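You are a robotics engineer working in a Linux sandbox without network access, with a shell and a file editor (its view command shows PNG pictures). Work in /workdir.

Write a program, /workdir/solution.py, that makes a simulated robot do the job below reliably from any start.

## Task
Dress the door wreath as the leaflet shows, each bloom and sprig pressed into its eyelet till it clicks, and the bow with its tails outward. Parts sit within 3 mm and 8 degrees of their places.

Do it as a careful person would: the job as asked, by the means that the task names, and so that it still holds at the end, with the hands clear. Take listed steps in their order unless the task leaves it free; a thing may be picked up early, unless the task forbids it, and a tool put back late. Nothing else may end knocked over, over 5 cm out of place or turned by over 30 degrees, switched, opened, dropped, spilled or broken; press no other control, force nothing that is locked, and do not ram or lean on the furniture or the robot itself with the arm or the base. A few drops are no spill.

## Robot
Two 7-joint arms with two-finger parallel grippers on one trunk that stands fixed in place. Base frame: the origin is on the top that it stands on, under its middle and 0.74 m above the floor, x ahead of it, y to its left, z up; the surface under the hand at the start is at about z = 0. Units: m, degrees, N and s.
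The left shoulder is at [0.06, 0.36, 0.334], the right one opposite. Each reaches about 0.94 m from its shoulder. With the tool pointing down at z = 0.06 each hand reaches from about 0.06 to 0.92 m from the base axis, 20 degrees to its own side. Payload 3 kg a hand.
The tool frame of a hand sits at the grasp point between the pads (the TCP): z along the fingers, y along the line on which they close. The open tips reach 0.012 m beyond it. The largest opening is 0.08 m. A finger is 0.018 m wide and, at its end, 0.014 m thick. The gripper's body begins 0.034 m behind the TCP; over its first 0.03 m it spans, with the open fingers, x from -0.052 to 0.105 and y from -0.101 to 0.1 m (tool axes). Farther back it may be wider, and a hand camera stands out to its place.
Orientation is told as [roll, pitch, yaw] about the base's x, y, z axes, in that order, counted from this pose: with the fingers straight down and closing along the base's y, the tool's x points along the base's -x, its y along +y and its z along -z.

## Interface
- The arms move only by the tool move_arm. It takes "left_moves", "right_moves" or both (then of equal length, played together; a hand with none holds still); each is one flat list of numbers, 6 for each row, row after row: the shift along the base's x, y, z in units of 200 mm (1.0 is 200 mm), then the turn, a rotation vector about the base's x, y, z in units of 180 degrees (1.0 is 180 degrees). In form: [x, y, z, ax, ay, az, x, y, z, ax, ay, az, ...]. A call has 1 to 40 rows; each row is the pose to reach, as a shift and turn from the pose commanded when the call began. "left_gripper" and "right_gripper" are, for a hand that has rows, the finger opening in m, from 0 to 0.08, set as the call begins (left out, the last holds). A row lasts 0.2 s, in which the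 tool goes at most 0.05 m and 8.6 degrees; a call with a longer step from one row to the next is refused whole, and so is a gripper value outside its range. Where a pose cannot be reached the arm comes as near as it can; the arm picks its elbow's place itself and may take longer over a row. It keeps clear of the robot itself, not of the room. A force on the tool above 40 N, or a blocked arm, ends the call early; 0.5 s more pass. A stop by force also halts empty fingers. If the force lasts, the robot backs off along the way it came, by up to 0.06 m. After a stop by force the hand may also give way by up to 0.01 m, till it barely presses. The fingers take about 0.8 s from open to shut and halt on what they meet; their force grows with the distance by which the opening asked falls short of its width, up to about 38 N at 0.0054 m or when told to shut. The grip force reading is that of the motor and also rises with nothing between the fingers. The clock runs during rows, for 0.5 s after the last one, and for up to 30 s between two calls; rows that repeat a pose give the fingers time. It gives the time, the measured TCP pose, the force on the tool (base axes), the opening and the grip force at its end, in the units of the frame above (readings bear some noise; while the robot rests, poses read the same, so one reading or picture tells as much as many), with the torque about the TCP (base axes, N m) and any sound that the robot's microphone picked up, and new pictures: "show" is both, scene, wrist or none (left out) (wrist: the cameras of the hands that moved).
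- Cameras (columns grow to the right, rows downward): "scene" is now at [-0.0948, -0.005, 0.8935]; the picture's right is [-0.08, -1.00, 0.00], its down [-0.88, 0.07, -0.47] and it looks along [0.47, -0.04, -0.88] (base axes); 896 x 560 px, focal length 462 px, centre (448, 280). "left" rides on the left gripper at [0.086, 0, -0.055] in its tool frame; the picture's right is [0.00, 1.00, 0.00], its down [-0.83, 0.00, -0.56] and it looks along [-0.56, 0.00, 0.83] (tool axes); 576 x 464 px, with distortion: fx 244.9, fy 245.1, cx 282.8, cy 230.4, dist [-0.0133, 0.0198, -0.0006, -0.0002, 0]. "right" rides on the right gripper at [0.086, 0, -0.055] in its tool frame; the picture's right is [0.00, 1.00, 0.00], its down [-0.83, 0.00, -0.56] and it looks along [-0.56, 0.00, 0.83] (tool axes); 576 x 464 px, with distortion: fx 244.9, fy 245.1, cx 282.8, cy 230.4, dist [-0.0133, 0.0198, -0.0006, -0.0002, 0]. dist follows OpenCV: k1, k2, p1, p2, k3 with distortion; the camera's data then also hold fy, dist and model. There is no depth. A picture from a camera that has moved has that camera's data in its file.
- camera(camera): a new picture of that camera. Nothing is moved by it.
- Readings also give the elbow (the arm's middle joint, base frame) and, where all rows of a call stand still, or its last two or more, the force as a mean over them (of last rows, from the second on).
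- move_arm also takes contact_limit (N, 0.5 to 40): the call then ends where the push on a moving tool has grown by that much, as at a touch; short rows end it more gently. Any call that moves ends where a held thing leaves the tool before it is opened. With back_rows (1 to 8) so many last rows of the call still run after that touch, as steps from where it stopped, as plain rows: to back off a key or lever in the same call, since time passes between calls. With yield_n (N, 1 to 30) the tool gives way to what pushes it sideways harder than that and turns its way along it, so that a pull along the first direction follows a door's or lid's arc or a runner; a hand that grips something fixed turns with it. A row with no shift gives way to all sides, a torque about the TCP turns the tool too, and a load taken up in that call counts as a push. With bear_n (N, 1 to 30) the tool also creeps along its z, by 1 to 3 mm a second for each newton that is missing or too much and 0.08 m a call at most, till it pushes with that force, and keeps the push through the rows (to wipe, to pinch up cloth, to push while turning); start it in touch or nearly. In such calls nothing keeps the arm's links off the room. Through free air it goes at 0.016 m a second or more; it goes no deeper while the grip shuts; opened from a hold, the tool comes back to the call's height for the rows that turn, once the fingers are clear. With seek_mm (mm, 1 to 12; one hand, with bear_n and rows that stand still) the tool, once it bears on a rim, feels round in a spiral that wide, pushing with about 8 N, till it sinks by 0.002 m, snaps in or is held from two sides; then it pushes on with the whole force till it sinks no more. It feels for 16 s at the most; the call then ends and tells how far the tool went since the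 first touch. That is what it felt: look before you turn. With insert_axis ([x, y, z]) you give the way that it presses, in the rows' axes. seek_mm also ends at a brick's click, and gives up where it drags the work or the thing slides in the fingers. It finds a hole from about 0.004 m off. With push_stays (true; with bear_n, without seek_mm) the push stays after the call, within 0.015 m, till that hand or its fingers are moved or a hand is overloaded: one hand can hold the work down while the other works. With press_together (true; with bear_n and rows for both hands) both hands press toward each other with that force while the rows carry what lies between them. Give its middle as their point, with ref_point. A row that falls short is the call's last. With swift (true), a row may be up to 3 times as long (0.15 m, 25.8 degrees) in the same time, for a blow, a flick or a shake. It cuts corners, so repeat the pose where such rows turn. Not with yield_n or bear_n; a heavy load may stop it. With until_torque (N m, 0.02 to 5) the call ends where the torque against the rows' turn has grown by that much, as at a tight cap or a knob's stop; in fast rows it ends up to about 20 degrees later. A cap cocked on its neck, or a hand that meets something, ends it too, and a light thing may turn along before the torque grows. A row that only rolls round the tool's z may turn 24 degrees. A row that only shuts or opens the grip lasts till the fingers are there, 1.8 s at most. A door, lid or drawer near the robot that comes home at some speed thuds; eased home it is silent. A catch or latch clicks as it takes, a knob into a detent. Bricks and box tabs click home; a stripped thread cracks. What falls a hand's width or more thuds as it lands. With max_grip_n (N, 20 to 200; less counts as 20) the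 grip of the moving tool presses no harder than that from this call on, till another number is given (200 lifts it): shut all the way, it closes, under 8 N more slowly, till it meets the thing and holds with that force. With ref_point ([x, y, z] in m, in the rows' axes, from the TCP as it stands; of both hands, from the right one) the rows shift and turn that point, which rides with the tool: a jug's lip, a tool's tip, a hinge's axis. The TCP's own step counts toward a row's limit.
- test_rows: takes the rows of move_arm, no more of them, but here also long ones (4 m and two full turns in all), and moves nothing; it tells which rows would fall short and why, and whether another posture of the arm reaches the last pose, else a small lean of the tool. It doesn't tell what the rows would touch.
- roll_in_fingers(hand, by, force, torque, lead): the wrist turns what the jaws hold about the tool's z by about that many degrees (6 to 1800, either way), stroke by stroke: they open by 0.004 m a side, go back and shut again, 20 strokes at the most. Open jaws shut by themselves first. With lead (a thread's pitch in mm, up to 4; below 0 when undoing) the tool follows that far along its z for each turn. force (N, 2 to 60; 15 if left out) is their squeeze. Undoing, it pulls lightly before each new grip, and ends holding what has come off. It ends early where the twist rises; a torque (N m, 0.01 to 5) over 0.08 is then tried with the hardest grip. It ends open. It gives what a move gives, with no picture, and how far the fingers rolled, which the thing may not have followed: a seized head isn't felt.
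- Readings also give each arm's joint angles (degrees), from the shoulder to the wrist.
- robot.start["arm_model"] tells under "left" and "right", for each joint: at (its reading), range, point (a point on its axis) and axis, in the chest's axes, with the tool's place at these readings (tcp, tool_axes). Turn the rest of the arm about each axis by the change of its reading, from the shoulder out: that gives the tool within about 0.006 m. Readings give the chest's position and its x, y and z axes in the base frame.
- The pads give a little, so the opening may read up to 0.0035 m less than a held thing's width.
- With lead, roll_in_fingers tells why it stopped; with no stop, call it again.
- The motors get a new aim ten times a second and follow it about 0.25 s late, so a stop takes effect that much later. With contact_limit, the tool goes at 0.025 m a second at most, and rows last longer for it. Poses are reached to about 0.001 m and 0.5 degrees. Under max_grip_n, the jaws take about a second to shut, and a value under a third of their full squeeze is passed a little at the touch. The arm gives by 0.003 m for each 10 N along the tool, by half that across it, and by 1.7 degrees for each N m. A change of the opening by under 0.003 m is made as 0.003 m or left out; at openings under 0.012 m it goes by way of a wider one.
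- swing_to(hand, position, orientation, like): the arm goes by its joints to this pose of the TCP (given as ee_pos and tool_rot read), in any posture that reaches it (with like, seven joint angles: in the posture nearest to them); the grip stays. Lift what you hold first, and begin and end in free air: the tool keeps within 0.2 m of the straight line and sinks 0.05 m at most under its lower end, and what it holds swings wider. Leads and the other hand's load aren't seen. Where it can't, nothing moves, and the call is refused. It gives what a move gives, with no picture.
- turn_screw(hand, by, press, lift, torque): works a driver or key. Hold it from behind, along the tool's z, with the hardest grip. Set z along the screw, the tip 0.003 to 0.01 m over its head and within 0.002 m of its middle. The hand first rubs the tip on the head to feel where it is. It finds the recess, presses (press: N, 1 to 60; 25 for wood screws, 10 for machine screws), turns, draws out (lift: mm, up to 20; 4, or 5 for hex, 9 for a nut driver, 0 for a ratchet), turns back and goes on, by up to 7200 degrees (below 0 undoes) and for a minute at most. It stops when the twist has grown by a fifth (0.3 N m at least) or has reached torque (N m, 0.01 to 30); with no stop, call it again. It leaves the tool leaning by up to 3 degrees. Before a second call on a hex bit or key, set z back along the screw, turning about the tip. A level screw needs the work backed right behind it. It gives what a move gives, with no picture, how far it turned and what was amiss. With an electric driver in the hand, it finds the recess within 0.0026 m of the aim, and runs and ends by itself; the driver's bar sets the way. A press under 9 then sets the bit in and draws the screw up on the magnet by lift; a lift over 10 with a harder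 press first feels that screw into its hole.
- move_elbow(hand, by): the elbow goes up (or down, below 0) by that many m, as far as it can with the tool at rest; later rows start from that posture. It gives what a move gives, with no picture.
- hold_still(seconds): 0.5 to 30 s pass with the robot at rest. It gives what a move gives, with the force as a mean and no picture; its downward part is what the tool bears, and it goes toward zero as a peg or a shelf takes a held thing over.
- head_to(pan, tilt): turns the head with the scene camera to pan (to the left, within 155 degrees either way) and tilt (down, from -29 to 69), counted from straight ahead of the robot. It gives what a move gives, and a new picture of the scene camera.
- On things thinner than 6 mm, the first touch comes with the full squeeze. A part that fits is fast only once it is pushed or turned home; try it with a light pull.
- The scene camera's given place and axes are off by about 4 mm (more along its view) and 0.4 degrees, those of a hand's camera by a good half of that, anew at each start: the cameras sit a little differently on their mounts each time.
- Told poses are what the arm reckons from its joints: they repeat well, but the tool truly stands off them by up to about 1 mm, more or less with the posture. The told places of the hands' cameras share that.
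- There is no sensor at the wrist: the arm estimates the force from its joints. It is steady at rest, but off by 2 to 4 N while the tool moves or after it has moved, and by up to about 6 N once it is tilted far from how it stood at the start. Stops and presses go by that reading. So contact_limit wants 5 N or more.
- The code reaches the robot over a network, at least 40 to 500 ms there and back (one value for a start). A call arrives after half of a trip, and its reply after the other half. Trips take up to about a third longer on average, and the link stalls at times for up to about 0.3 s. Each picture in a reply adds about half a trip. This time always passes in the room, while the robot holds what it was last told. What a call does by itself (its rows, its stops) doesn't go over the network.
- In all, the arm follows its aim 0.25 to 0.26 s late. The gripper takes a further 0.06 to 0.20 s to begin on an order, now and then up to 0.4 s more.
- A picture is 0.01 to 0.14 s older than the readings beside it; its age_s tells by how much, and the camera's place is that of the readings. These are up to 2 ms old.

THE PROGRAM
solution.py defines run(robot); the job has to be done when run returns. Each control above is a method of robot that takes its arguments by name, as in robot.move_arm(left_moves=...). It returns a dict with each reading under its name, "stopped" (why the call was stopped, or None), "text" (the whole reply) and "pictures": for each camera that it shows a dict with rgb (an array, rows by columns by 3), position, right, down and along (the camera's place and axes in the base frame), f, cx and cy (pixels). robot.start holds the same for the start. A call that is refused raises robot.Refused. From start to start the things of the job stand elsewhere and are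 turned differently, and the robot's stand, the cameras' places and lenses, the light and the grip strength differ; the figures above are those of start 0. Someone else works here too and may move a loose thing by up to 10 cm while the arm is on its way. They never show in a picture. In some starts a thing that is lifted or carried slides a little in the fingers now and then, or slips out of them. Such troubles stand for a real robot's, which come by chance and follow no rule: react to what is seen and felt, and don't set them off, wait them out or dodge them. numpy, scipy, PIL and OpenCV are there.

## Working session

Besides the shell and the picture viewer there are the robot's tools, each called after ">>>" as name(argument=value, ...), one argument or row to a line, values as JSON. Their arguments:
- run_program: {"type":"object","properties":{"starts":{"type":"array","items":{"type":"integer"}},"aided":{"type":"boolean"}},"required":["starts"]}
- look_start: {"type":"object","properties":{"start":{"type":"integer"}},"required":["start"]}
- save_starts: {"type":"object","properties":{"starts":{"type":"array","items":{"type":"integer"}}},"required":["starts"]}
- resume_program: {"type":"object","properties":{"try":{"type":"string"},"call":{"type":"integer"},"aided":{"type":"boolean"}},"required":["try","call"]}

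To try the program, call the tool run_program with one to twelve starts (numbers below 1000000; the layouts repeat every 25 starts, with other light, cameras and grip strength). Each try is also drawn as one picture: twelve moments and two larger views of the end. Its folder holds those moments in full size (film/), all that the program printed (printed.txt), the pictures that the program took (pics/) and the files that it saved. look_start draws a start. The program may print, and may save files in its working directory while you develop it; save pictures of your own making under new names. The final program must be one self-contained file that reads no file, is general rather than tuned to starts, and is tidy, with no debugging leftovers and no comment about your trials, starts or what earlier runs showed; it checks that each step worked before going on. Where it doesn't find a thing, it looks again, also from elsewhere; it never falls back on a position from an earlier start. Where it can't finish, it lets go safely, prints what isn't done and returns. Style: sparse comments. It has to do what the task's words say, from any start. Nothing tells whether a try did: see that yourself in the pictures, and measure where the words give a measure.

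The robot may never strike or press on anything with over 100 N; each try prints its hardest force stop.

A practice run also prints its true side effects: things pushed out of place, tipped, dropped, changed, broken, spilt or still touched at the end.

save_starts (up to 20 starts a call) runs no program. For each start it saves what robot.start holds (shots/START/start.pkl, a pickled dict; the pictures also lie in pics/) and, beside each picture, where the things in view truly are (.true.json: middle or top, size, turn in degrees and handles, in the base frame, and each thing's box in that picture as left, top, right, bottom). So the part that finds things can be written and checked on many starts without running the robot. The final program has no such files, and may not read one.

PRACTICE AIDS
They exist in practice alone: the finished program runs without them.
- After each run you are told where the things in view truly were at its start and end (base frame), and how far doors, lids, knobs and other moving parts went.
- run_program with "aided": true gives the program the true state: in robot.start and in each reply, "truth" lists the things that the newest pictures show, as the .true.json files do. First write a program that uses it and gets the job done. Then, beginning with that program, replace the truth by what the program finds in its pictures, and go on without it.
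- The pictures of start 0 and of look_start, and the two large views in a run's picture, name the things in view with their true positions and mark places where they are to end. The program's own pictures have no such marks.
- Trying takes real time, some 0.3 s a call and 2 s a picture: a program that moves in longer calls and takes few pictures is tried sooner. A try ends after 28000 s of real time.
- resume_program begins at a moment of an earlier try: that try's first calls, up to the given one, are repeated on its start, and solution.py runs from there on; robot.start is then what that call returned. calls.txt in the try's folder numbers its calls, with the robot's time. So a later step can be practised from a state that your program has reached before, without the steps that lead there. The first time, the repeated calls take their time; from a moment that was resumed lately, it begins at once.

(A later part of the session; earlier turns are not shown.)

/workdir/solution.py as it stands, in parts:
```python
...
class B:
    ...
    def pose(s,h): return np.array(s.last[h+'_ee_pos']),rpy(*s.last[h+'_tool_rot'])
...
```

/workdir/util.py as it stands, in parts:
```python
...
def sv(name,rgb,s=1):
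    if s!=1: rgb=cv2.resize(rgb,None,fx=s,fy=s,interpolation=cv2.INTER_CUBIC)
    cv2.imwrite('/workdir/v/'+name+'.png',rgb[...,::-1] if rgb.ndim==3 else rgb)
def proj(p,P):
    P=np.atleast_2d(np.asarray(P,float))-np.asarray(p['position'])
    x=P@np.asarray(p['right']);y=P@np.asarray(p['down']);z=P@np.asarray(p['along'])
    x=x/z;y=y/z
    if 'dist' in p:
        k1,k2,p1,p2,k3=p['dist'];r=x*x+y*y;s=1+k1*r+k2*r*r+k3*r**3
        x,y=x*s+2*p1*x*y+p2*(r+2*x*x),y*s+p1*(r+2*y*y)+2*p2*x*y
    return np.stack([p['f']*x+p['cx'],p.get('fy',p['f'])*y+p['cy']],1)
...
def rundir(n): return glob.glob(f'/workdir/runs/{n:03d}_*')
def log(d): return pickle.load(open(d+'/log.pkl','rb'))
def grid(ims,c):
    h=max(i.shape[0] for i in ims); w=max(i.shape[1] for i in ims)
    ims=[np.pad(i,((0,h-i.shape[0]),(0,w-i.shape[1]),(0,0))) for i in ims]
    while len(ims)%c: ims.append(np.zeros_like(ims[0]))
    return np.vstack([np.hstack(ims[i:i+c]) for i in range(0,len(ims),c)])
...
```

```bash
mkdir -p /workdir/src && cd /workdir/src && cat > a_geom.py <<'E'
"""Dresses the door wreath: bow, sprigs, red roses, pompoms and pink roses, in the leaflet's order."""
import itertools
from collections import namedtuple

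import cv2
import numpy as np
from scipy.optimize import least_squares, minimize
from scipy.sparse.csgraph import dijkstra
from scipy.spatial.transform import Rotation

HANDS = ('left', 'right')
OTHER = {'left': 'right', 'right': 'left'}
X, Y, Z = np.eye(3)
DOWN = np.diag([-1.0, 1.0, -1.0])
norm = np.linalg.norm
rad = np.radians


class Setback(Exception):
    """A step did not work out."""


def spin(axis, angle):
    angle = np.asarray(angle, float)
    out = np.zeros(angle.shape + (3, 3))
    i, j = (axis + 1) % 3, (axis + 2) % 3
    out[..., axis, axis] = 1
    out[..., i, i] = out[..., j, j] = np.cos(angle)
    out[..., j, i] = np.sin(angle)
    out[..., i, j] = -out[..., j, i]
    return out


def rotation(vector):
    return Rotation.from_rotvec(vector).as_matrix()


def rotvec(matrix):
    return Rotation.from_matrix(matrix).as_rotvec()


def frame(position=(0, 0, 0), axes=np.eye(3)):
    position, axes = np.asarray(position, float), np.asarray(axes)
    out = np.zeros(np.broadcast_shapes(position.shape[:-1], axes.shape[:-2]) + (4, 4))
    out[..., :3, :3], out[..., :3, 3], out[..., 3, 3] = axes, position, 1
    return out


def inverse(pose):
    return np.linalg.inv(pose)


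def carry(pose, points):
    return np.asarray(points) @ np.swapaxes(pose[..., :3, :3], -1, -2) + pose[..., None, :3, 3]


def shifted(pose, by):
    out = np.array(pose)
    out[..., :3, 3] += by
    return out


def blend(a, b, share):
    turn = rotation(share * rotvec(b[:3, :3] @ a[:3, :3].T))
    return frame(a[:3, 3] + share * (b[:3, 3] - a[:3, 3]), turn @ a[:3, :3])


def apart(a, b):
    return norm(a[:3, 3] - b[:3, 3]), norm(rotvec(b[:3, :3] @ a[:3, :3].T))


def leaning(pose):
    return np.arccos(np.clip(pose[..., 2, 2], -1, 1))


def heading(pose):
    return np.arctan2(pose[..., 1, 0], pose[..., 0, 0])


def lattice(*axes):
    return np.array(list(itertools.product(*axes)), float)


# ---------------------------------------------------------------- arms

SHOULDER = {'left': np.array([0.06, 0.36, 0.334]), 'right': np.array([0.06, -0.36, 0.334])}
SENSE = {'left': np.array([-1, 1, -1, 1, -1, 1, -1]), 'right': np.ones(7)}
UPPER, FORE, WRIST = np.array([0.0825, 0, 0.316]), np.array([-0.0825, 0, 0.384]), np.array([-0.088, 0, 0.207])
LOW = rad([-164, -99, -164, 6, -164, -33, -209])
HIGH = rad([164, 99, 164, 174, 164, 179, 119])


def links(hand, joints):
    """Frames of the seven links; the last one is the tool's."""
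    joints = np.asarray(joints) * SENSE[hand]
    axes, place, out = np.eye(3), SHOULDER[hand], []
    for i in range(7):
        axes = axes @ spin(1 if i % 2 else 2, joints[..., i])
        out.append(frame(place, axes))
        if i in (2, 3, 5):
            place = place + axes @ {2: UPPER, 3: FORE, 5: WRIST}[i]
    return out


def spare(joints):
    return np.minimum(joints - LOW, HIGH - joints)


def postures(hand, tool, last=rad(np.arange(-204, 116, 3.0))):
    """All joint sets within the limits that give this tool pose, for the given angles of the last joint."""
    last = last * SENSE[hand][6]
    sixth = tool[:3, :3] @ spin(2, -last)
    span = tool[:3, 3] - sixth @ WRIST - SHOULDER[hand]
    a, b = norm(UPPER), norm(FORE)
    found = []
    with np.errstate(invalid='ignore'):
        q4 = np.arccos(((span ** 2).sum(1) - a * a - b * b) / (2 * a * b))
        q4 += np.arctan2(UPPER[0], UPPER[2]) - np.arctan2(FORE[0], FORE[2])
        span4, span6 = spin(1, -q4) @ UPPER + FORE, np.einsum('nji,nj->ni', sixth, span)
        fold = np.arccos(span4[:, 2] / np.hypot(span6[:, 0], span6[:, 2]))
        for side in (1, -1):
            q6 = side * fold - np.arctan2(span6[:, 0], span6[:, 2])
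            span5 = np.einsum('nij,nj->ni', spin(1, q6), span6)
            q5 = np.arctan2(0, span4[:, 0]) - np.arctan2(span5[:, 1], span5[:, 0])
            m = sixth @ spin(1, -q6) @ spin(2, -q5) @ spin(1, -q4)
            for s in (1, -1):
                q = np.c_[np.arctan2(s * m[:, 1, 2], s * m[:, 0, 2]), s * np.arccos(np.clip(m[:, 2, 2], -1, 1)),
                          np.arctan2(s * m[:, 2, 1], -s * m[:, 2, 0]), q4, q5, q6]
                found.append(np.c_[(q + np.pi) % (2 * np.pi) - np.pi, last] * SENSE[hand])
        found = np.concatenate(found)
        return found[spare(found).min(1) > rad(2)]


def follow(hand, joints, goal, steps=4):
    """Joint sets along a straight tool path, each nearest to the one before; None where it leaves the reach."""
    start, path = links(hand, joints)[6], [joints]
    for i in range(1, steps + 1):
        options = postures(hand, blend(start, goal, i / steps), path[-1][6] + rad(np.arange(-24, 24.1, 1.0)))
        change = norm(options - path[-1], axis=1)
        if not len(options) or change.min() > 0.45:
            return None
        path.append(options[(change + 0.003 / spare(options).min(1)).argmin()])
    return np.array(path)
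E
cat > b_space.py <<'E'


# ---------------------------------------------------------------- clearance and paths

# Balls (link, x, y, z, radius) that cover an arm.
ARM = np.array([
    (0, 0, -.075, 0, .058), (0, 0, -.03, 0, .06), (0, 0, -.035, -.07, .058), (0, 0, 0, -.12, .06), (0, 0, 0, -.17, .06),
    (1, 0, .075, 0, .058), (1, 0, .03, 0, .06), (1, 0, .035, .07, .058), (1, 0, 0, .12, .06), (1, 0, 0, .17, .06),
    (2, 0, 0, .22, .06), (2, .035, .025, .275, .058), (2, .0825, .06, .316, .054), (2, .0825, .02, .316, .056),
    (3, 0, -.02, 0, .056), (3, 0, -.06, 0, .054), (3, -.045, -.025, .04, .058), (3, -.0825, 0, .095, .06),
    (4, 0, 0, -.23, .06), (4, 0, .045, -.18, .045), (4, 0, .078, -.135, .035), (4, 0, .088, -.095, .033),
    (4, 0, .092, -.055, .036), (4, 0, .082, 0, .049), (4, 0, .035, 0, .052),
    (5, 0, -.005, 0, .05), (5, -.088, 0, -.035, .048), (5, -.088, 0, .015, .048), (5, -.045, 0, 0, .05),
    (6, 0, 0, -.135, .047)])
PALM = np.array([(0, y, -.07, .035) for y in (-.07, -.035, 0, .035, .07)] +
                [(.092, 0, -.06, .022), (.055, 0, -.085, .018), (-.035, 0, -.062, .025)])
ARM_LINK = ARM[:, 0].astype(int)
BALL_LINK = np.r_[ARM_LINK, [7] * len(PALM)]
BALL_RADIUS = np.r_[ARM[:, 4], PALM[:, 3]]
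PALM_SKIN = np.vstack([
    lattice((-.02, 0, .02), np.linspace(-.1, .1, 13), [-.035], [.001]),
    lattice((-.03, .03), np.linspace(-.1, .1, 7), (-.058, -.1), [.002]),
    lattice([-.051], (-.017, 0, .017), (-.041, -.062, -.084), [.002]),
    lattice([-.036], (-.017, .017), [-.041], [.002]), PALM[:-1]])
FINGER_SKIN = np.vstack([
    lattice((-.009, 0, .009), (.001, .0135), (.0115, .002, -.008), [.0005]),
    lattice((-.01, .01), [.02], [-.02], [.001]), lattice((-.01, .01), [.026], [-.032], [.001])])

# A box, or with a bend a disc or ring of that mean radius; its edges are rounded by the pad.
Solid = namedtuple('Solid', 'pose half pad bend', defaults=(0.0, None))


def distance(solid, points):
    local = np.abs((points - solid.pose[:3, 3]) @ solid.pose[:3, :3])
    if solid.bend is not None:
        local[..., 0] = np.abs(np.hypot(local[..., 0], local[..., 1]) - solid.bend)
        local[..., 1] = 0
    local -= solid.half
    return norm(np.maximum(local, 0), axis=-1) + np.minimum(local.max(-1), 0) - solid.pad


def clearance(solids, points, radii, most=0.05):
    """Smallest gap, up to `most`, between each set of balls and the solids."""
    low, high = points.reshape(-1, 3).min(0), points.reshape(-1, 3).max(0)
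    reach = norm(high - low) / 2 + np.max(radii) + most
    gap = np.full(points.shape[:-2], most)
    for solid in solids:
        if distance(solid, (low + high) / 2) < reach:
            gap = np.minimum(gap, (distance(solid, points) - radii).min(-1))
    return gap


def hand_skin(opening):
    finger = FINGER_SKIN + [0, opening / 2, 0, 0]
    return np.vstack([PALM_SKIN, finger, finger * [1, -1, 1, 1]])


def skin_gap(solids, tools, skin, most=0.03):
    return clearance(solids, carry(tools, skin[:, :3]), skin[:, 3], most)


def arm_balls(hand, joints):
    frames = links(hand, joints)
    return np.concatenate([carry(frames[i], ARM[ARM_LINK == i, 1:4]) for i in range(7)] +
                          [carry(frames[6], PALM[:, :3])], -2)


def base_solids(hand):
    foot = SHOULDER[hand] * [1, 1, 0]
    return [Solid(frame(foot + [-.04, 0, 0]), (.095, .075, .004), .02),
            Solid(frame(foot), (.045, 1, .125), .02, 0), Solid(frame(foot + [-.07, 0, 0]), (.06, .045, .1), .025)]


MAST = [Solid(frame(), (.05, 1, .03), .005, 0), Solid(frame((-.02, 0, .45)), (.04, .015, .45), .015),
        Solid(frame((-.11, 0, .9)), (.06, .06, .06), .03)]


class Space:
    """What one arm has to keep clear of, with its hand at a given opening and load."""

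    def __init__(self, hand, solids, other_joints, skin):
        self.hand, self.skin = hand, skin
        self.frame = MAST + base_solids(OTHER[hand])
        self.solids = solids + self.frame + base_solids(hand)
        self.other = None if other_joints is None else arm_balls(OTHER[hand], other_joints)

    def hand_gap(self, tools, most=0.03):
        return skin_gap(self.solids, tools, self.skin, most)

    def body_gap(self, joints):
        """Spare room of the arm's links; below zero a posture is not used."""
        balls = arm_balls(self.hand, joints)
        outer, inner = BALL_LINK >= 4, BALL_LINK <= 1
        moving = (BALL_LINK >= 2) & (BALL_LINK < 7)
        gaps = [clearance(self.solids, balls[:, moving], BALL_RADIUS[moving], 0.08) - 0.012,
                clearance(self.frame, balls[:, outer], BALL_RADIUS[outer], 0.08) - 0.012,
                self.between(balls[:, outer], BALL_RADIUS[outer], balls[:, inner], BALL_RADIUS[inner]) - 0.012,
                self.between(balls[:, BALL_LINK == 7], PALM[:, 3], balls[:, BALL_LINK == 4], BALL_RADIUS[BALL_LINK == 4])]
        if self.other is not None:
            gaps.append(self.between(balls[:, ~inner], BALL_RADIUS[~inner], self.other[None], BALL_RADIUS) - 0.015)
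        return np.min(gaps, 0)

    @staticmethod
    def between(a, a_radii, b, b_radii):
        square = (a * a).sum(-1)[:, :, None] + (b * b).sum(-1)[:, None] - 2 * a @ np.swapaxes(b, 1, 2)
        return (np.sqrt(np.maximum(square, 0)) - a_radii[:, None] - b_radii).min((1, 2))

    def ranked(self, tool, near=None):
        """Usable postures for a tool pose with their costs, the best first."""
        options = postures(self.hand, tool)
        if not len(options):
            return options, np.zeros(0)
        gap = self.body_gap(options)
        cost = (0.05 / (spare(options) + 0.02)).sum(1) + 0.008 / (np.maximum(gap, 0) + 0.005)
        cost += 0.25 * options[:, 2] ** 2 + 0.08 * options[:, 4] ** 2 + 0.02 / (np.abs(options[:, 1]) + 0.1)
        if near is not None:
            cost += 0.05 * norm(options - near, axis=1)
        order = [i for i in cost.argsort() if gap[i] > 0]
        return options[order], cost[order]

    def route(self, start, goal, seed=0):
        """Short chain of straight joint moves: a random roadmap whose edges are checked as they are needed."""
        ends = np.array([start, goal])
        body_need = np.minimum(self.body_gap(ends) - 0.002, 0.004)
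        hand_need = np.minimum(self.hand_gap(links(self.hand, ends)[6]) - 0.002, 0.012)

        def free(joints):
            ease = np.clip(1 - norm(joints[:, None] - ends, axis=-1) / 0.35, 0, 1)
            return ((self.body_gap(joints) > (0.004 + ease * (body_need - 0.004)).min(1)) &
                    (self.hand_gap(links(self.hand, joints)[6]) > (0.012 + ease * (hand_need - 0.012)).min(1)))

        def open_between(a, b):
            line = np.linspace(a, b, int(np.abs(b - a) @ [.7, .7, .5, .55, .3, .3, .12] / 0.015) + 3)
            return free(line[::5]).all() and free(line).all()

        if seed == 0 and open_between(start, goal):
            return [goal]
        random = np.random.default_rng(seed)
        for count in (120, 500):
            share = np.clip(random.uniform(-0.3, 1.3, (count, 1)), 0, 1)
            spread = random.choice([0.08, 0.2, 0.45, 0.8], (count, 1)) * [1, .7, 1, .7, 1.2, 1, 1]
            nodes = start + share * (goal - start) + spread * (random.normal(size=(count, 7)) - [0, .7, 0, .7, 0, 0, 0])
            nodes = np.clip(nodes, LOW + 0.06, HIGH - 0.06)
            nodes = np.vstack([ends, nodes[free(nodes)]])
            cost = norm((nodes[:, None] - nodes) * [1, 1, .8, .8, .5, .5, .3], axis=-1) + 0.2
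            cost[0, 1] = cost[1, 0] = 0
            checked = set()
            for _ in range(count * 2):
                before = dijkstra(cost, indices=0, return_predecessors=True)[1]
                if before[1] < 0:
                    break
                chain = [1]
                while chain[-1]:
                    chain.append(before[chain[-1]])
                for edge in set(zip(chain[1:], chain)) - checked:
                    if not open_between(*nodes[list(edge)]):
                        cost[edge] = cost[edge[::-1]] = 0
                        break
                    checked.add(edge)
                else:
                    return list(nodes[chain[-2::-1]])
        raise Setback('no clear way for the %s arm' % self.hand)
E
cat > c_arms.py <<'E'


# ---------------------------------------------------------------- moving

class Arms:
    """The robot's calls, with the commanded poses kept track of."""

    def __init__(self, robot):
        self.robot, self.reply = robot, robot.start
        self.aim = {hand: self.tool(hand) for hand in HANDS}

    def tool(self, hand):
        axes = Rotation.from_euler('xyz', self.reply[hand + '_tool_rot'], degrees=True).as_matrix() @ DOWN
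        return frame(self.reply[hand + '_ee_pos'], axes)

    def joints(self, hand):
        return rad(self.reply[hand + '_joint angles'])

    def force(self, hand):
        return np.array(self.reply[hand + '_force'])

    def width(self, hand):
        return self.reply[hand + '_grip_width']

    def rows(self, hand, goals, step):
        poses = [self.aim[hand]]
        for goal in goals:
            start = poses[-1]
            length, angle = apart(start, goal)
            count = max(1, int(np.ceil(max(length / step, angle / rad(6)))))
            poses += [blend(start, goal, i / count) for i in range(1, count + 1)]
        return poses[1:]

    def numbers(self, hand, poses):
        base = self.aim[hand]
        return [float(v) for pose in poses for v in
                np.r_[(pose[:3, 3] - base[:3, 3]) / 0.2, rotvec(pose[:3, :3] @ base[:3, :3].T) / np.pi]]

    def reaches(self, hand, *goals):
        reply = self.robot.test_rows(**{hand + '_moves': self.numbers(hand, self.rows(hand, goals, 0.02)[:40])})
        return 'fall short' not in reply['text']

    def go(self, hand, *goals, step=0.015, hold=0, opening=None, show='none', **options):
        """Straight tool moves; true unless the call was stopped."""
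        poses = self.rows(hand, goals or [self.aim[hand]], step)
        poses += poses[-1:] * hold
        if opening is not None:
            options[hand + '_gripper'] = float(opening)
        while poses:
            batch, poses = poses[:40], poses[40:]
            self.reply = self.robot.move_arm(**{hand + '_moves': self.numbers(hand, batch)},
                                             show='none' if poses else show, **options)
            self.aim[hand] = batch[-1]
            if self.reply['stopped'] or 'bear_n' in options:
                self.aim[hand] = self.tool(hand)
                return not self.reply['stopped']
        return True

    def swing(self, hand, goal):
        """One straight joint move, in halves where the tool would stray from its chord."""
        start = self.joints(hand)
        track = links(hand, np.linspace(start, goal, 9))[6][:, :3, 3]
        stray = norm(track - np.linspace(track[0], track[-1], 9), axis=1).max()
        if stray > 0.12 or track[:, 2].min() < track[[0, -1], 2].min() - 0.03:
            self.swing(hand, (start + goal) / 2)
            return self.swing(hand, goal)
        tool = links(hand, goal)[6]
        angles = Rotation.from_matrix(tool[:3, :3] @ DOWN).as_euler('xyz', degrees=True)
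        self.reply = self.robot.swing_to(hand=hand, position=tool[:3, 3].tolist(), orientation=angles.tolist(),
                                         like=np.degrees(goal).tolist())
        self.aim[hand] = tool
        if self.reply['stopped']:
            self.aim[hand] = self.tool(hand)
            raise Setback('the %s arm was stopped on its way' % hand)

    def travel(self, space, goal):
        for seed in range(3):
            try:
                for joints in space.route(self.joints(space.hand), goal, seed):
                    self.swing(space.hand, joints)
                return
            except self.robot.Refused:
                pass
        raise Setback('the %s arm refused its way' % space.hand)
E
cat > ../mock.py <<'E'
import pickle, numpy as np
class Mock:
    class Refused(Exception): pass
    def __init__(s,G,n=0):
        s.G=G; s.start=pickle.load(open(f'/workdir/shots/{n}/start.pkl','rb')); s.o=dict(s.start); s.calls=0
    def set(s,h,q):
        G=s.G;T=G['links'](h,q)[6]; s.o=dict(s.o); s.calls+=1
        s.o[h+'_joint angles']=np.degrees(q).tolist(); s.o[h+'_ee_pos']=T[:3,3].tolist()
        s.o[h+'_tool_rot']=G['Rotation'].from_matrix(T[:3,:3]@G['DOWN']).as_euler('xyz',degrees=True).tolist(); s.o['time']+=1
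    def swing_to(s,hand,position,orientation,like): s.set(hand,np.radians(like)); return s.o
    def move_arm(s,**k):
        G=s.G
        for h in('left','right'):
            if h+'_moves' in k:
                q=np.radians(s.o[h+'_joint angles']);T=G['links'](h,q)[6]
                for r in np.reshape(k[h+'_moves'],(-1,6)):
                    g=G['frame'](T[:3,3]+r[:3]*.2,G['rotation'](r[3:]*np.pi)@T[:3,:3]);p=G['follow'](h,q,g,1)
                    if p is None: print('mock: short');break
                    q=p[-1]
                s.set(h,q)
                if h+'_gripper' in k: s.o[h+'_grip_width']=k[h+'_gripper']
        return s.o
    def test_rows(s,**k): return {'text':'every row is in reach'}
    def camera(s,**k): return s.o
    def head_to(s,**k): return s.o
    def hold_still(s,**k): return s.o
E
cat > ../build.py <<'E'
import sys
open('/workdir/solution.py','w').write(''.join(open('/workdir/src/'+f+'.py').read() for f in sys.argv[1:]))
E
cat > x_log.py <<'E'


import pickle
np.set_printoptions(linewidth=200, suppress=True, precision=4)
class Spy:
    def __init__(s, robot):
        s.r = robot; s.start = robot.start; s.Refused = robot.Refused; s.log = []; s.tag = ''; s.last = robot.start; s.n = 0; s.loud = True
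    def __getattr__(s, name):
        f = getattr(s.r, name)
        def call(**k):
            s.n += 1
            try:
                o = f(**k)
            except s.Refused as x:
                print('   #%d REFUSED' % s.n, name, x, np.round(k.get('like', 0))); raise
            ex = [l for l in o['text'].split('\n') if not l.startswith(('time', 'left_', 'right_', 'chest', 'head pan', 'left joints', 'right joints', 'every row'))]
            if ex and s.loud: print('   #%d !' % s.n, name, ex)
            if name == 'swing_to':
                d = np.array(o[k['hand'] + '_joint angles']) - k['like']
                if np.abs(d).max() > 4: print('   #%d posture off' % s.n, np.round(k['like']), np.round(d))
            if 'time' in o: s.last = o
            if o.get('pictures'): s.log.append((s.tag, {**s.last, **o}))
            return o
        return call
    def dump(s): pickle.dump(s.log, open('log.pkl', 'wb'))
def tool_at(p, yaw, pitch=0): return frame(p, spin(2, rad(yaw)) @ spin(1, rad(pitch)) @ DOWN)
def room0():
    S = [Solid(frame((0, 0, -1)), (2, 2, 1)), Solid(frame((0, -0.64 - 1, 0)), (2, 1, 2), .015), Solid(frame((0.715 + 1, 0, 0)), (1, 2, 2), .015),
         Solid(frame((0.61, 0.06, 0.13)), (.1, .21, .135), .01), Solid(frame((.3275, .011, .01)), (.023, 1, .0103), 0, .116),
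         Solid(frame((.367, .299, .009)), (.14, .102, .009)), Solid(frame((.367, -.253, .009)), (.14, .102, .009))]
    return S
def truth_solids(T, skip=None):
    return [Solid(frame(t['centre']), (.011, 1, .011), .008, 0) for t in T if 'ring' not in t['name'] and 'board' not in t['name'] and 'leaflet' not in t['name']
            and (skip is None or norm(np.array(t['centre'])[:2] - skip[:2]) > .02)]
E
cat > x_exp.py <<'E'
def run(robot):
    r = Spy(robot); A = Arms(r); T = robot.start.get('truth', [])
    def sp(h, skip=None): return Space(h, room0() + truth_solids(T, skip), A.joints(OTHER[h]), hand_skin(0.05))
    def rep(h, tag):
        e = A.tool(h)[:3, 3] - A.aim[h][:3, 3]
        print(tag, A.reply['time'], np.round(np.degrees(A.joints(h))), 'e', np.round(e * 1e3, 1), round(np.degrees(apart(A.tool(h), A.aim[h])[1]), 1), A.force(h))
    def idle(h):
        s = sp(h); A.travel(s, s.ranked(tool_at([0.33, SHOULDER[h][1], 0.6], 0))[0][0]); rep(h, 'idle')
    for h in HANDS:
        A.go(h, shifted(A.aim[h], [0, 0, .08]), opening=0.05)
        idle(h)
    r.head_to(pan=0, tilt=62)
    for h, P, cands in (('right', [0.176, -0.225, 0.031], 0), ('right', [0.186, -0.301, 0.031], 0), ('right', [0.186, -0.301, 0.031], 40), ('left', [0.186, -0.301, 0.031], 20), ('left', [0.161, 0.269, 0.031], 0), ('left', [0.161, 0.269, 0.031], 40)):
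        P = np.array(P); s = sp(h, P); opts = []
        for yaw in range(-180, 180, 15):
            G = tool_at(P + [0, 0, 0.028], yaw, cands)
            if s.hand_gap(G) < 0.004: continue
            Q, c = s.ranked(G)
            for q, cc in list(zip(Q, c))[:3]:
                up = follow(h, q, shifted(G, G[:3, 2] * -0.02))
                if up is not None and s.body_gap(up).min() > 0: opts.append((cc, yaw, G, up)); break
        opts.sort(key=lambda o: o[0])
        print('==', h, P, cands, [(round(o[0], 1), o[1]) for o in opts])
        for cc, yaw, G, up in opts[:2]:
            try:
                print('try', yaw, np.round(np.degrees(up[-1])), 'gap', np.round(s.body_gap(up) * 1e3), np.round(s.hand_gap(G) * 1e3))
                n0 = r.n; A.travel(s, up[-1]); rep(h, 'there in %d' % (r.n - n0))
                print(A.reaches(h, G))
                A.go(h, G, hold=2, step=0.008, show='both'); rep(h, 'down')
                A.go(h, links(h, up[-1])[6], hold=2, step=0.008); rep(h, 'up')
                break
            except Setback as x: print(x)
        try: idle(h)
        except Setback as x: print(x)
    r.dump()
E
cd .. && python build.py a_geom b_space c_arms x_log x_exp && cat > m.py <<'E'
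import runpy,sys,time,os
from mock import Mock
G=runpy.run_path('/workdir/solution.py'); os.chdir('/tmp'); t=time.time()
G['run'](Mock(G,int(sys.argv[1]) if len(sys.argv)>1 else 0)); print('cpu',time.time()-t)
E
python m.py
```

```text
idle 2.0 [ -0. -44.  -0. 118.  -0. 107.   0.] e [0. 0. 0.] 0.0 [0. 0. 0.]
mock: short
idle 4.0 [ -6. -44.   3. 118.   2. 107.  -3.] e [0. 0. 0.] 0.0 [0. 0. 0.]
== right [ 0.176 -0.225  0.031] 0 [(np.float64(1.5), -105), (np.float64(1.5), -120), (np.float64(1.5), -150), (np.float64(1.5), -135), (np.float64(1.5), -165), (np.float64(1.6), -90), (np.float64(1.6), 0), (np.float64(1.6), 90), (np.float64(1.6), -180), (np.float64(1.6), 15), (np.float64(1.6), -75), (np.float64(1.7), 105), (np.float64(1.7), -15), (np.float64(1.7), 75), (np.float64(1.7), 165), (np.float64(1.8), -60), (np.float64(1.8), 30), (np.float64(1.9), 120), (np.float64(2.0), -30), (np.float64(2.0), 150), (np.float64(2.0), -45), (np.float64(2.1), 135)]
try -105 [  6.   5.  51. 165. 161. -12.   1.] gap [54. 45. 37. 29. 20.] 30.0
there in 3 7.0 [  6.   5.  51. 165. 161. -12.   1.] e [-0.  0.  0.] 0.0 [0. 0. 0.]
True
down 8.0 [ 31.   8.  33. 166. 146.  -8.  22.] e [-0.  0.  0.] 0.0 [0. 0. 0.]
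up 9.0 [  6.   5.  51. 165. 161. -12.   1.] e [-0.  0.  0.] 0.0 [0. 0. 0.]
idle 12.0 [ -6. -44.   3. 118.   2. 107.  -3.] e [0. 0. 0.] 0.0 [0. 0. 0.]
== right [ 0.186 -0.301  0.031] 0 []
idle 13.0 [ -6. -44.   3. 118.   2. 107.  -3.] e [0. 0. 0.] 0.0 [0. 0. 0.]
== right [ 0.186 -0.301  0.031] 40 [(np.float64(1.7), 15), (np.float64(1.8), 30), (np.float64(1.8), 0), (np.float64(1.9), 45), (np.float64(2.2), -15), (np.float64(2.5), 60), (np.float64(2.5), 75)]
try 15 [124.  40. -83. 169.  50.  70. -33.] gap [13. 13. 12. 11. 10.] 30.0
there in 2 15.0 [124.  40. -83. 169.  50.  70. -33.] e [0. 0. 0.] 0.0 [0. 0. 0.]
True
down 16.0 [121.  37. -77. 170.  53.  65. -33.] e [-0. -0. -0.] 0.0 [0. 0. 0.]
up 17.0 [124.  40. -83. 169.  50.  70. -33.] e [-0. -0. -0.] 0.0 [0. 0. 0.]
idle 19.0 [ -6. -44.   3. 118.   2. 107.  -3.] e [0. 0. 0.] 0.0 [0. 0. 0.]
== left [ 0.186 -0.301  0.031] 20 [(np.float64(1.1), 75), (np.float64(1.3), -15), (np.float64(1.7), -30)]
try 75 [  46.   43.   31.  111.  -32.   16. -189.] gap [ 7.  9. 11. 13. 14.] 15.0
there in 3 22.0 [  46.   43.   31.  111.  -32.   16. -189.] e [-0.  0.  0.] 0.0 [0. 0. 0.]
True
down 23.0 [  48.   46.   29.  109.  -32.   15. -189.] e [ 0. -0.  0.] 0.0 [0. 0. 0.]
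up 24.0 [  46.   43.   31.  111.  -32.   16. -189.] e [-0. -0.  0.] 0.0 [0. 0. 0.]
idle 27.0 [ -0. -44.  -0. 118.  -0. 107.   0.] e [0. 0. 0.] 0.0 [0. 0. 0.]
== left [0.161 0.269 0.031] 0 []
idle 28.0 [ -0. -44.  -0. 118.  -0. 107.   0.] e [0. 0. 0.] 0.0 [0. 0. 0.]
== left [0.161 0.269 0.031] 40 [(np.float64(1.7), -15), (np.float64(1.7), -75), (np.float64(1.7), -60), (np.float64(1.7), -30), (np.float64(1.7), -45), (np.float64(1.8), 0), (np.float64(1.8), -90)]
try -15 [-85.  78.  74. 168. -67.  92.  63.] gap [14. 17. 20. 23. 26.] 30.0
there in 2 30.0 [-85.  78.  74. 168. -67.  92.  63.] e [0. 0. 0.] 0.0 [0. 0. 0.]
True
down 31.0 [-86.  77.  70. 169. -71.  90.  63.] e [-0.  0.  0.] 0.0 [0. 0. 0.]
up 32.0 [-85.  78.  74. 168. -67.  92.  63.] e [0. 0. 0.] 0.0 [0. 0. 0.]
idle 35.0 [ -0. -44.  -0. 118.  -0. 107.   0.] e [0. 0. 0.] 0.0 [0. 0. 0.]
cpu 1.320117473602295
```

>>> run_program(
  starts=[0],
  aided=true,
)

```text
start 0: the program crashed; ended at 7 s after 4 calls; force stops 0; side effects: none; picture: runs/012_start0/film.png
truly, at the start (base frame, m): wreath ring middle [0.337, 0.011, 0.01], turned -91.0 degrees; leaf sprig middle [0.342, 0.468, 0.018], turned -111.0 degrees; wreath rose middle [0.259, -0.181, 0.027], turned -90.0 degrees; pompom flower middle [0.33, -0.325, 0.025], turned -90.0 degrees; wreath rose middle [0.259, 0.227, 0.027], turned -90.0 degrees; leaf sprig middle [0.403, 0.299, 0.025], turned -90.0 degrees; wreath rose middle [0.33, -0.253, 0.027], turned -90.0 degrees; pompom flower middle [0.259, 0.299, 0.025], turned -90.0 degrees; wreath rose middle [0.403, 0.371, 0.027], turned -90.0 degrees; leaf sprig middle [0.264, -0.423, 0.018], turned -143.0 degrees; wreath rose middle [0.161, 0.269, 0.021], turned 74.0 degrees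; pompom flower middle [0.331, 0.227, 0.025], turned -90.0 degrees; wreath rose middle [0.186, -0.301, 0.021], turned 152.0 degrees; leaf sprig middle [0.402, -0.254, 0.025], turned -90.0 degrees; wreath rose middle [0.331, 0.299, 0.027], turned -90.0 degrees; pompom flower middle [0.176, -0.225, 0.019], turned 13.0 degrees
truly, at the end (base frame, m): wreath ring middle [0.337, 0.011, 0.01], turned -91.0 degrees; leaf sprig middle [0.342, 0.468, 0.018], turned -111.0 degrees; wreath rose middle [0.259, -0.181, 0.027], turned -90.0 degrees; pompom flower middle [0.33, -0.325, 0.025], turned -90.0 degrees; wreath rose middle [0.259, 0.227, 0.027], turned -90.0 degrees; leaf sprig middle [0.403, 0.299, 0.025], turned -90.0 degrees; wreath rose middle [0.33, -0.253, 0.027], turned -90.0 degrees; pompom flower middle [0.259, 0.299, 0.025], turned -90.0 degrees; wreath rose middle [0.403, 0.371, 0.027], turned -90.0 degrees; leaf sprig middle [0.264, -0.423, 0.018], turned -143.0 degrees; wreath rose middle [0.161, 0.269, 0.021], turned 74.0 degrees; pompom flower middle [0.331, 0.227, 0.025], turned -90.0 degrees; wreath rose middle [0.186, -0.301, 0.021], turned 152.0 degrees; leaf sprig middle [0.402, -0.254, 0.025], turned -90.0 degrees; wreath rose middle [0.331, 0.299, 0.027], turned -90.0 degrees; pompom flower middle [0.176, -0.225, 0.019], turned 13.0 degrees
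idle 3.7 [  0. -44.  -0. 118.  -0. 106.   0.] e [-0.3  0.2  0.1] 0.2 [ 0.8 -2.  -0.6]
   #4 ! swing_to ['the right wrist leant on something, up to 58 N', 'stops so far: 1', 'stopped (right hand): the arm was blocked; the commanded pose is now the measured one']
   #4 posture off [ -6. -44.   3. 118.   2. 107.  -3.] [ 17.  39.   1.  -7.  -2. -32.  18.]
Traceback (most recent call last):
  File "solution.py", line 434, in run
    idle(h)
    ~~~~^^^
  File "solution.py", line 431, in idle
    s = sp(h); A.travel(s, s.ranked(tool_at([0.33, SHOULDER[h][1], 0.6], 0))[0][0]); rep(h, 'idle')
               ~~~~~~~~^^^^^^^^^^^^^^^^^^^^^^^^^^^^^^^^^^^^^^^^^^^^^^^^^^^^^^^^^^^^
  File "solution.py", line 385, in travel
    self.swing(space.hand, joints)
    ~~~~~~~~~~^^^^^^^^^^^^^^^^^^^^
  File "solution.py", line 379, in swing
    raise Setback('the %s arm was stopped on its way' % hand)
<run_path>.Setback: the right arm was stopped on its way
```

```bash
cd /workdir && ls runs/012_start0 runs/012_start0/film; python -c "
import cv2
im=cv2.imread('runs/012_start0/film.png');print(im.shape);cv2.imwrite('v/a.png',cv2.resize(im,None,fx=1100/im.shape[1],fy=1100/im.shape[1],interpolation=cv2.INTER_AREA))"
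```

```text
runs/012_start0:
calls.txt
film
film.png
pics
printed.txt
solution.py

runs/012_start0/film:
00_0s.png
01_0s.png
02_0s.png
03_6s.png
04_6s.png
05_6s.png
06_6s.png
07_6s.png
08_6s.png
09_7s.png
10_7s.png
11_7s.png
(1000, 1280, 3)
```

View /workdir/v/a.png

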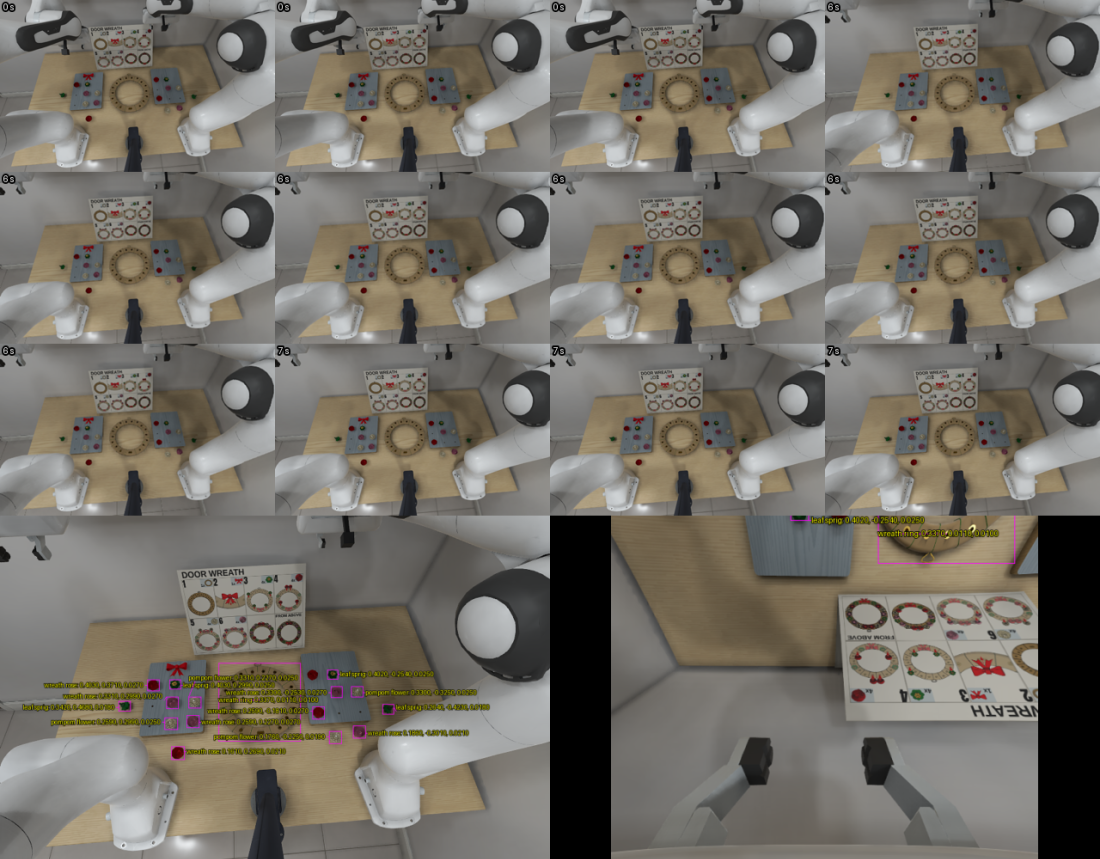

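```bash
cd /workdir && cat > src/x_exp.py <<'E'
def run(robot):
    r = Spy(robot); A = Arms(r)
    for pan, tilt in ((0, 15), (-70, 25), (70, 25), (-150, 25)):
        r.head_to(pan=pan, tilt=tilt)
    r.dump()
E
python build.py a_geom b_space c_arms x_log x_exp && python m.py
```

```text
cpu 0.009325265884399414
```

>>> run_program(
  starts=[0,5,13],
  aided=true,
)

```text
start 0: the program ran to its end; ended at 11 s after 4 calls; force stops 0; side effects: none; picture: runs/013_start0/film.png
truly, at the start (base frame, m): wreath ring middle [0.337, 0.011, 0.01], turned -91.0 degrees; leaf sprig middle [0.342, 0.468, 0.018], turned -111.0 degrees; wreath rose middle [0.259, -0.181, 0.027], turned -90.0 degrees; pompom flower middle [0.33, -0.325, 0.025], turned -90.0 degrees; wreath rose middle [0.259, 0.227, 0.027], turned -90.0 degrees; leaf sprig middle [0.403, 0.299, 0.025], turned -90.0 degrees; wreath rose middle [0.33, -0.253, 0.027], turned -90.0 degrees; pompom flower middle [0.259, 0.299, 0.025], turned -90.0 degrees; wreath rose middle [0.403, 0.371, 0.027], turned -90.0 degrees; leaf sprig middle [0.264, -0.423, 0.018], turned -143.0 degrees; wreath rose middle [0.161, 0.269, 0.021], turned 74.0 degrees; pompom flower middle [0.331, 0.227, 0.025], turned -90.0 degrees; wreath rose middle [0.186, -0.301, 0.021], turned 152.0 degrees; leaf sprig middle [0.402, -0.254, 0.025], turned -90.0 degrees; wreath rose middle [0.331, 0.299, 0.027], turned -90.0 degrees; pompom flower middle [0.176, -0.225, 0.019], turned 13.0 degrees
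truly, at the end (base frame, m): wreath ring middle [0.337, 0.011, 0.01], turned -91.0 degrees; leaf sprig middle [0.342, 0.468, 0.018], turned -111.0 degrees; leaf sprig middle [0.403, 0.299, 0.025], turned -90.0 degrees; wreath rose middle [0.403, 0.371, 0.027], turned -90.0 degrees; pompom flower middle [0.331, 0.227, 0.025], turned -90.0 degrees; wreath rose middle [0.331, 0.299, 0.027], turned -90.0 degrees; wreath bow middle [0.465, 0.299, 0.021], turned -90.0 degrees; door wreath leaflet middle [0.638, 0.037, 0.133], turned -90.0 degrees; bloom board middle [0.367, 0.299, 0.009], turned -90.0 degrees; bloom and sprig board middle [0.366, -0.253, 0.009], turned -90.0 degrees

start 5: the program ran to its end; ended at 11 s after 4 calls; force stops 0; side effects: none; picture: runs/013_start5/film.png
truly, at the start (base frame, m): wreath ring middle [0.309, -0.23, 0.01], turned -92.0 degrees; leaf sprig middle [0.279, 0.127, 0.025], turned -88.0 degrees; pompom flower middle [0.282, -0.585, 0.025], turned -89.0 degrees; wreath rose middle [0.212, -0.019, 0.027], turned -88.0 degrees; leaf sprig middle [0.416, -0.055, 0.013], turned 158.0 degrees; wreath rose middle [0.28, -0.513, 0.027], turned -89.0 degrees; pompom flower middle [0.061, 0.07, 0.019], turned -105.0 degrees; wreath rose middle [0.351, 0.13, 0.027], turned -88.0 degrees; leaf sprig middle [0.344, -0.637, 0.013], turned 174.0 degrees; wreath rose middle [0.207, 0.125, 0.027], turned -88.0 degrees; pompom flower middle [0.284, -0.017, 0.025], turned -88.0 degrees; leaf sprig middle [0.352, -0.512, 0.025], turned -89.0 degrees; wreath rose middle [0.282, 0.055, 0.027], turned -88.0 degrees; wreath rose middle [0.35, -0.44, 0.027], turned -89.0 degrees; wreath bow middle [0.416, 0.06, 0.021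], turned -88.0 degrees; door wreath leaflet middle [0.586, -0.174, 0.133], turned -91.0 degrees
truly, at the end (base frame, m): wreath ring middle [0.309, -0.23, 0.01], turned -92.0 degrees; pompom flower middle [0.282, -0.585, 0.025], turned -89.0 degrees; wreath rose middle [0.28, -0.513, 0.027], turned -89.0 degrees; leaf sprig middle [0.344, -0.637, 0.013], turned 174.0 degrees; leaf sprig middle [0.352, -0.512, 0.025], turned -89.0 degrees; wreath rose middle [0.35, -0.44, 0.027], turned -89.0 degrees; door wreath leaflet middle [0.586, -0.174, 0.133], turned -91.0 degrees; bloom and sprig board middle [0.316, -0.512, 0.009], turned -89.0 degrees

start 13: the program ran to its end; ended at 11 s after 4 calls; force stops 0; side effects: none; picture: runs/013_start13/film.png
truly, at the start (base frame, m): wreath ring middle [0.355, 0.122, 0.01], turned -88.0 degrees; wreath rose middle [0.257, -0.078, 0.027], turned -90.0 degrees; pompom flower middle [0.329, -0.222, 0.025], turned -90.0 degrees; wreath rose middle [0.259, 0.333, 0.027], turned -91.0 degrees; leaf sprig middle [0.405, 0.402, 0.025], turned -91.0 degrees; wreath rose middle [0.329, -0.15, 0.027], turned -90.0 degrees; pompom flower middle [0.261, 0.405, 0.025], turned -91.0 degrees; wreath rose middle [0.407, 0.474, 0.027], turned -91.0 degrees; leaf sprig middle [0.329, -0.078, 0.025], turned -90.0 degrees; pompom flower middle [0.331, 0.331, 0.025], turned -91.0 degrees; wreath rose middle [0.167, -0.124, 0.021], turned 100.0 degrees; leaf sprig middle [0.401, -0.15, 0.025], turned -90.0 degrees; wreath rose middle [0.333, 0.403, 0.027], turned -91.0 degrees; pompom flower middle [0.181, -0.223, 0.019], turned 124.0 degrees; wreath rose middle [0.401, -0.078, 0.027], turned -90.0 degrees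; wreath bow middle [0.467, 0.4, 0.021], turned -91.0 degrees
truly, at the end (base frame, m): wreath ring middle [0.355, 0.122, 0.01], turned -88.0 degrees; wreath rose middle [0.259, 0.333, 0.027], turned -91.0 degrees; leaf sprig middle [0.405, 0.402, 0.025], turned -91.0 degrees; pompom flower middle [0.261, 0.405, 0.025], turned -91.0 degrees; wreath rose middle [0.407, 0.474, 0.027], turned -91.0 degrees; pompom flower middle [0.331, 0.331, 0.025], turned -91.0 degrees; leaf sprig middle [0.401, -0.15, 0.025], turned -90.0 degrees; wreath rose middle [0.333, 0.403, 0.027], turned -91.0 degrees; wreath rose middle [0.401, -0.078, 0.027], turned -90.0 degrees; wreath bow middle [0.467, 0.4, 0.021], turned -91.0 degrees; door wreath leaflet middle [0.627, 0.142, 0.133], turned -90.0 degrees; bloom board middle [0.369, 0.403, 0.009], turned -91.0 degrees; bloom and sprig board middle [0.365, -0.15, 0.009], turned -90.0 degrees
```

```bash
cd /workdir && cat > t.py <<'E'
from util import *
ims=[]
for d in sorted(rundir(13)):
    for t,o in log(d): ims.append(cv2.resize(o['pictures']['scene']['rgb'],None,fx=.38,fy=.38,interpolation=cv2.INTER_AREA))
sv('a',grid(ims,4))
E
python t.py
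```

```text
(no output)
```

View /workdir/v/a.png

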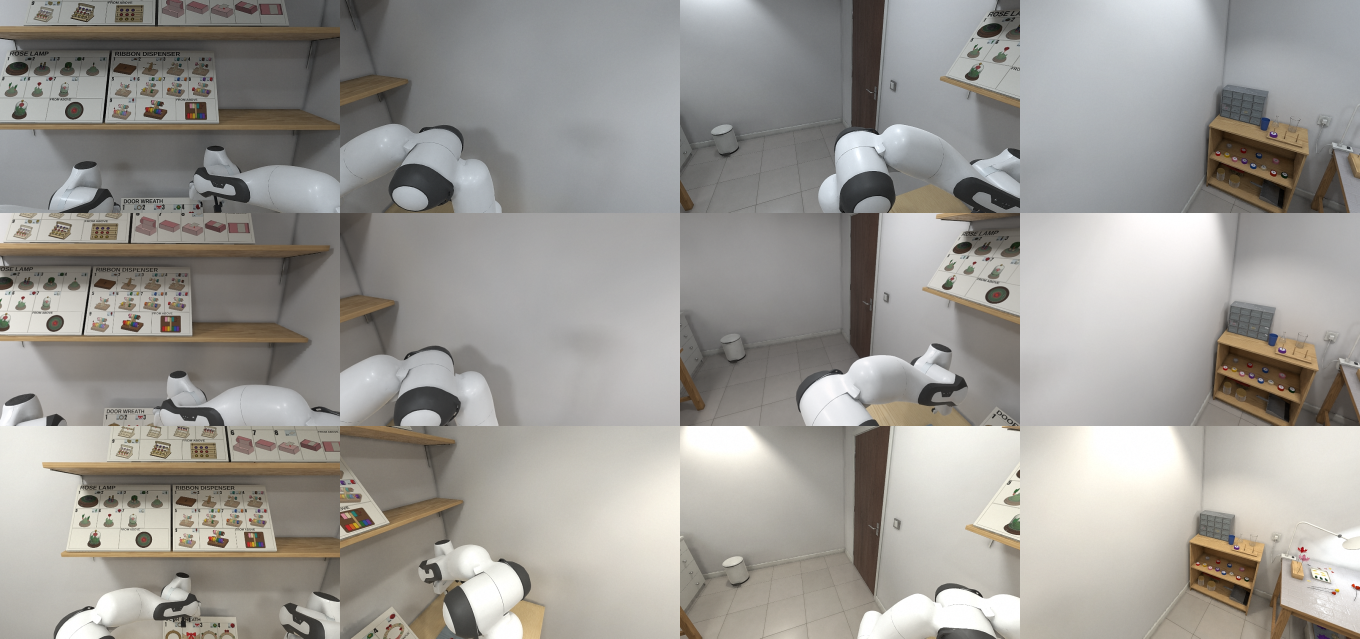

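```bash
cd /workdir && cat > t.py <<'E'
from util import *
import runpy
L=log(sorted(rundir(13))[0]);p=L[0][1]['pictures']['scene']
im=p['rgb'].copy()
for x,c in((0.5,(255,0,0)),(0.55,(0,255,0)),(0.6,(0,0,255)),(0.75,(255,255,0))):
  for z in (0.55,0.6,0.65,0.7,0.75):
    u=proj(p,[x,-0.35-(x-0.5)*0.5,z])[0];cv2.circle(im,(int(u[0]),int(u[1])),2,c,-1);cv2.putText(im,f'{z}',(int(u[0])+3,int(u[1])+3),0,0.35,c)
print(p['position'],p['f'])
sv('a',im)
G=runpy.run_path('solution.py')
q=np.radians([11,-5,4,111,0,75,15]);print(np.round(G['arm_balls']('right',q)[22:30],3))
# room corner seen in the second picture
p2=L[1][1]['pictures']['scene'];print(p2['position'])
E
python t.py
```

```text
[-0.0654  0.      0.9626] 462.1
[[ 0.416 -0.168  0.644]
 [ 0.47  -0.164  0.629]
 [ 0.482 -0.209  0.629]
 [ 0.492 -0.248  0.629]
 [ 0.576 -0.22   0.663]
 [ 0.576 -0.22   0.613]
 [ 0.534 -0.231  0.629]
 [ 0.575 -0.221  0.556]]
[-0.1282 -0.0877  0.946 ]
```

View /workdir/v/a.png

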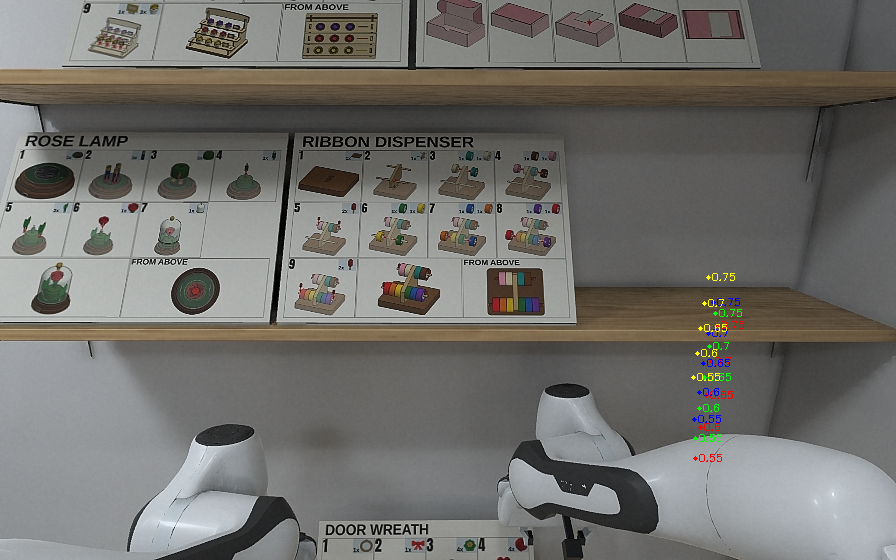

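```bash
cd /workdir && python - <<'E'
s=open('src/x_log.py').read()
s=s.replace("Solid(frame((0.61, 0.06, 0.13)), (.1, .21, .135), .01),","Solid(frame((0.638, 0.037, 0.13)), (.1, .21, .135), .01), Solid(frame((1.5, 0, 1.68)), (1, 2, 1), .01),")
open('src/x_log.py','w').write(s)
E
cat > src/x_exp.py <<'E'
def run(robot):
    r = Spy(robot); A = Arms(r); T = robot.start.get('truth', [])
    def sp(h, skip=None): return Space(h, room0() + truth_solids(T, skip), A.joints(OTHER[h]), hand_skin(0.05))
    def rep(h, tag):
        e = A.tool(h)[:3, 3] - A.aim[h][:3, 3]
        print(tag, A.reply['time'], np.round(np.degrees(A.joints(h))), 'e', np.round(e * 1e3, 1), round(np.degrees(apart(A.tool(h), A.aim[h])[1]), 1), A.force(h))
    def idle(h):
        s = sp(h); A.travel(s, s.ranked(tool_at([0.3, SHOULDER[h][1], 0.55], 0))[0][0]); rep(h, 'idle')
    for h in HANDS:
        A.go(h, tool_at([.38, A.aim[h][1, 3], .34], 0), opening=0.05, step=.04)
        idle(h)
    r.head_to(pan=0, tilt=62)
    for h, P, cands in (('right', [0.176, -0.225, 0.031], 0), ('right', [0.186, -0.301, 0.031], 40), ('left', [0.186, -0.301, 0.031], 20), ('left', [0.161, 0.269, 0.031], 40), ('right', [0.264, -0.423, 0.031], 0)):
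        P = np.array(P); s = sp(h, P); opts = []
        for yaw in range(-180, 180, 15):
            G = tool_at(P + [0, 0, 0.028], yaw, cands)
            if s.hand_gap(G) < 0.004: continue
            Q, c = s.ranked(G)
            for q, cc in list(zip(Q, c))[:3]:
                up = follow(h, q, shifted(G, G[:3, 2] * -0.02))
                if up is not None and s.body_gap(up).min() > 0: opts.append((cc, yaw, G, up)); break
        opts.sort(key=lambda o: o[0])
        print('==', h, P, cands)
        for cc, yaw, G, up in opts[:2]:
            try:
                print('try', yaw, np.round(np.degrees(up[-1])), np.round(np.degrees(up[0])), 'gap', np.round(s.body_gap(up) * 1e3), np.round(s.hand_gap(G) * 1e3))
                n0 = r.n; A.travel(s, up[-1]); rep(h, 'there in %d' % (r.n - n0))
                print(A.reaches(h, G))
                A.go(h, G, hold=2, step=0.008, show='both'); rep(h, 'down')
                A.go(h, hold=5); rep(h, 'still')
                A.go(h, links(h, up[-1])[6], hold=2, step=0.008); rep(h, 'up')
                break
            except Setback as x: print(x)
        try: idle(h)
        except Setback as x: print(x)
    r.dump()
E
python build.py a_geom b_space c_arms x_log x_exp && python m.py | tail -1
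```

```text
cpu 1.9526927471160889
```

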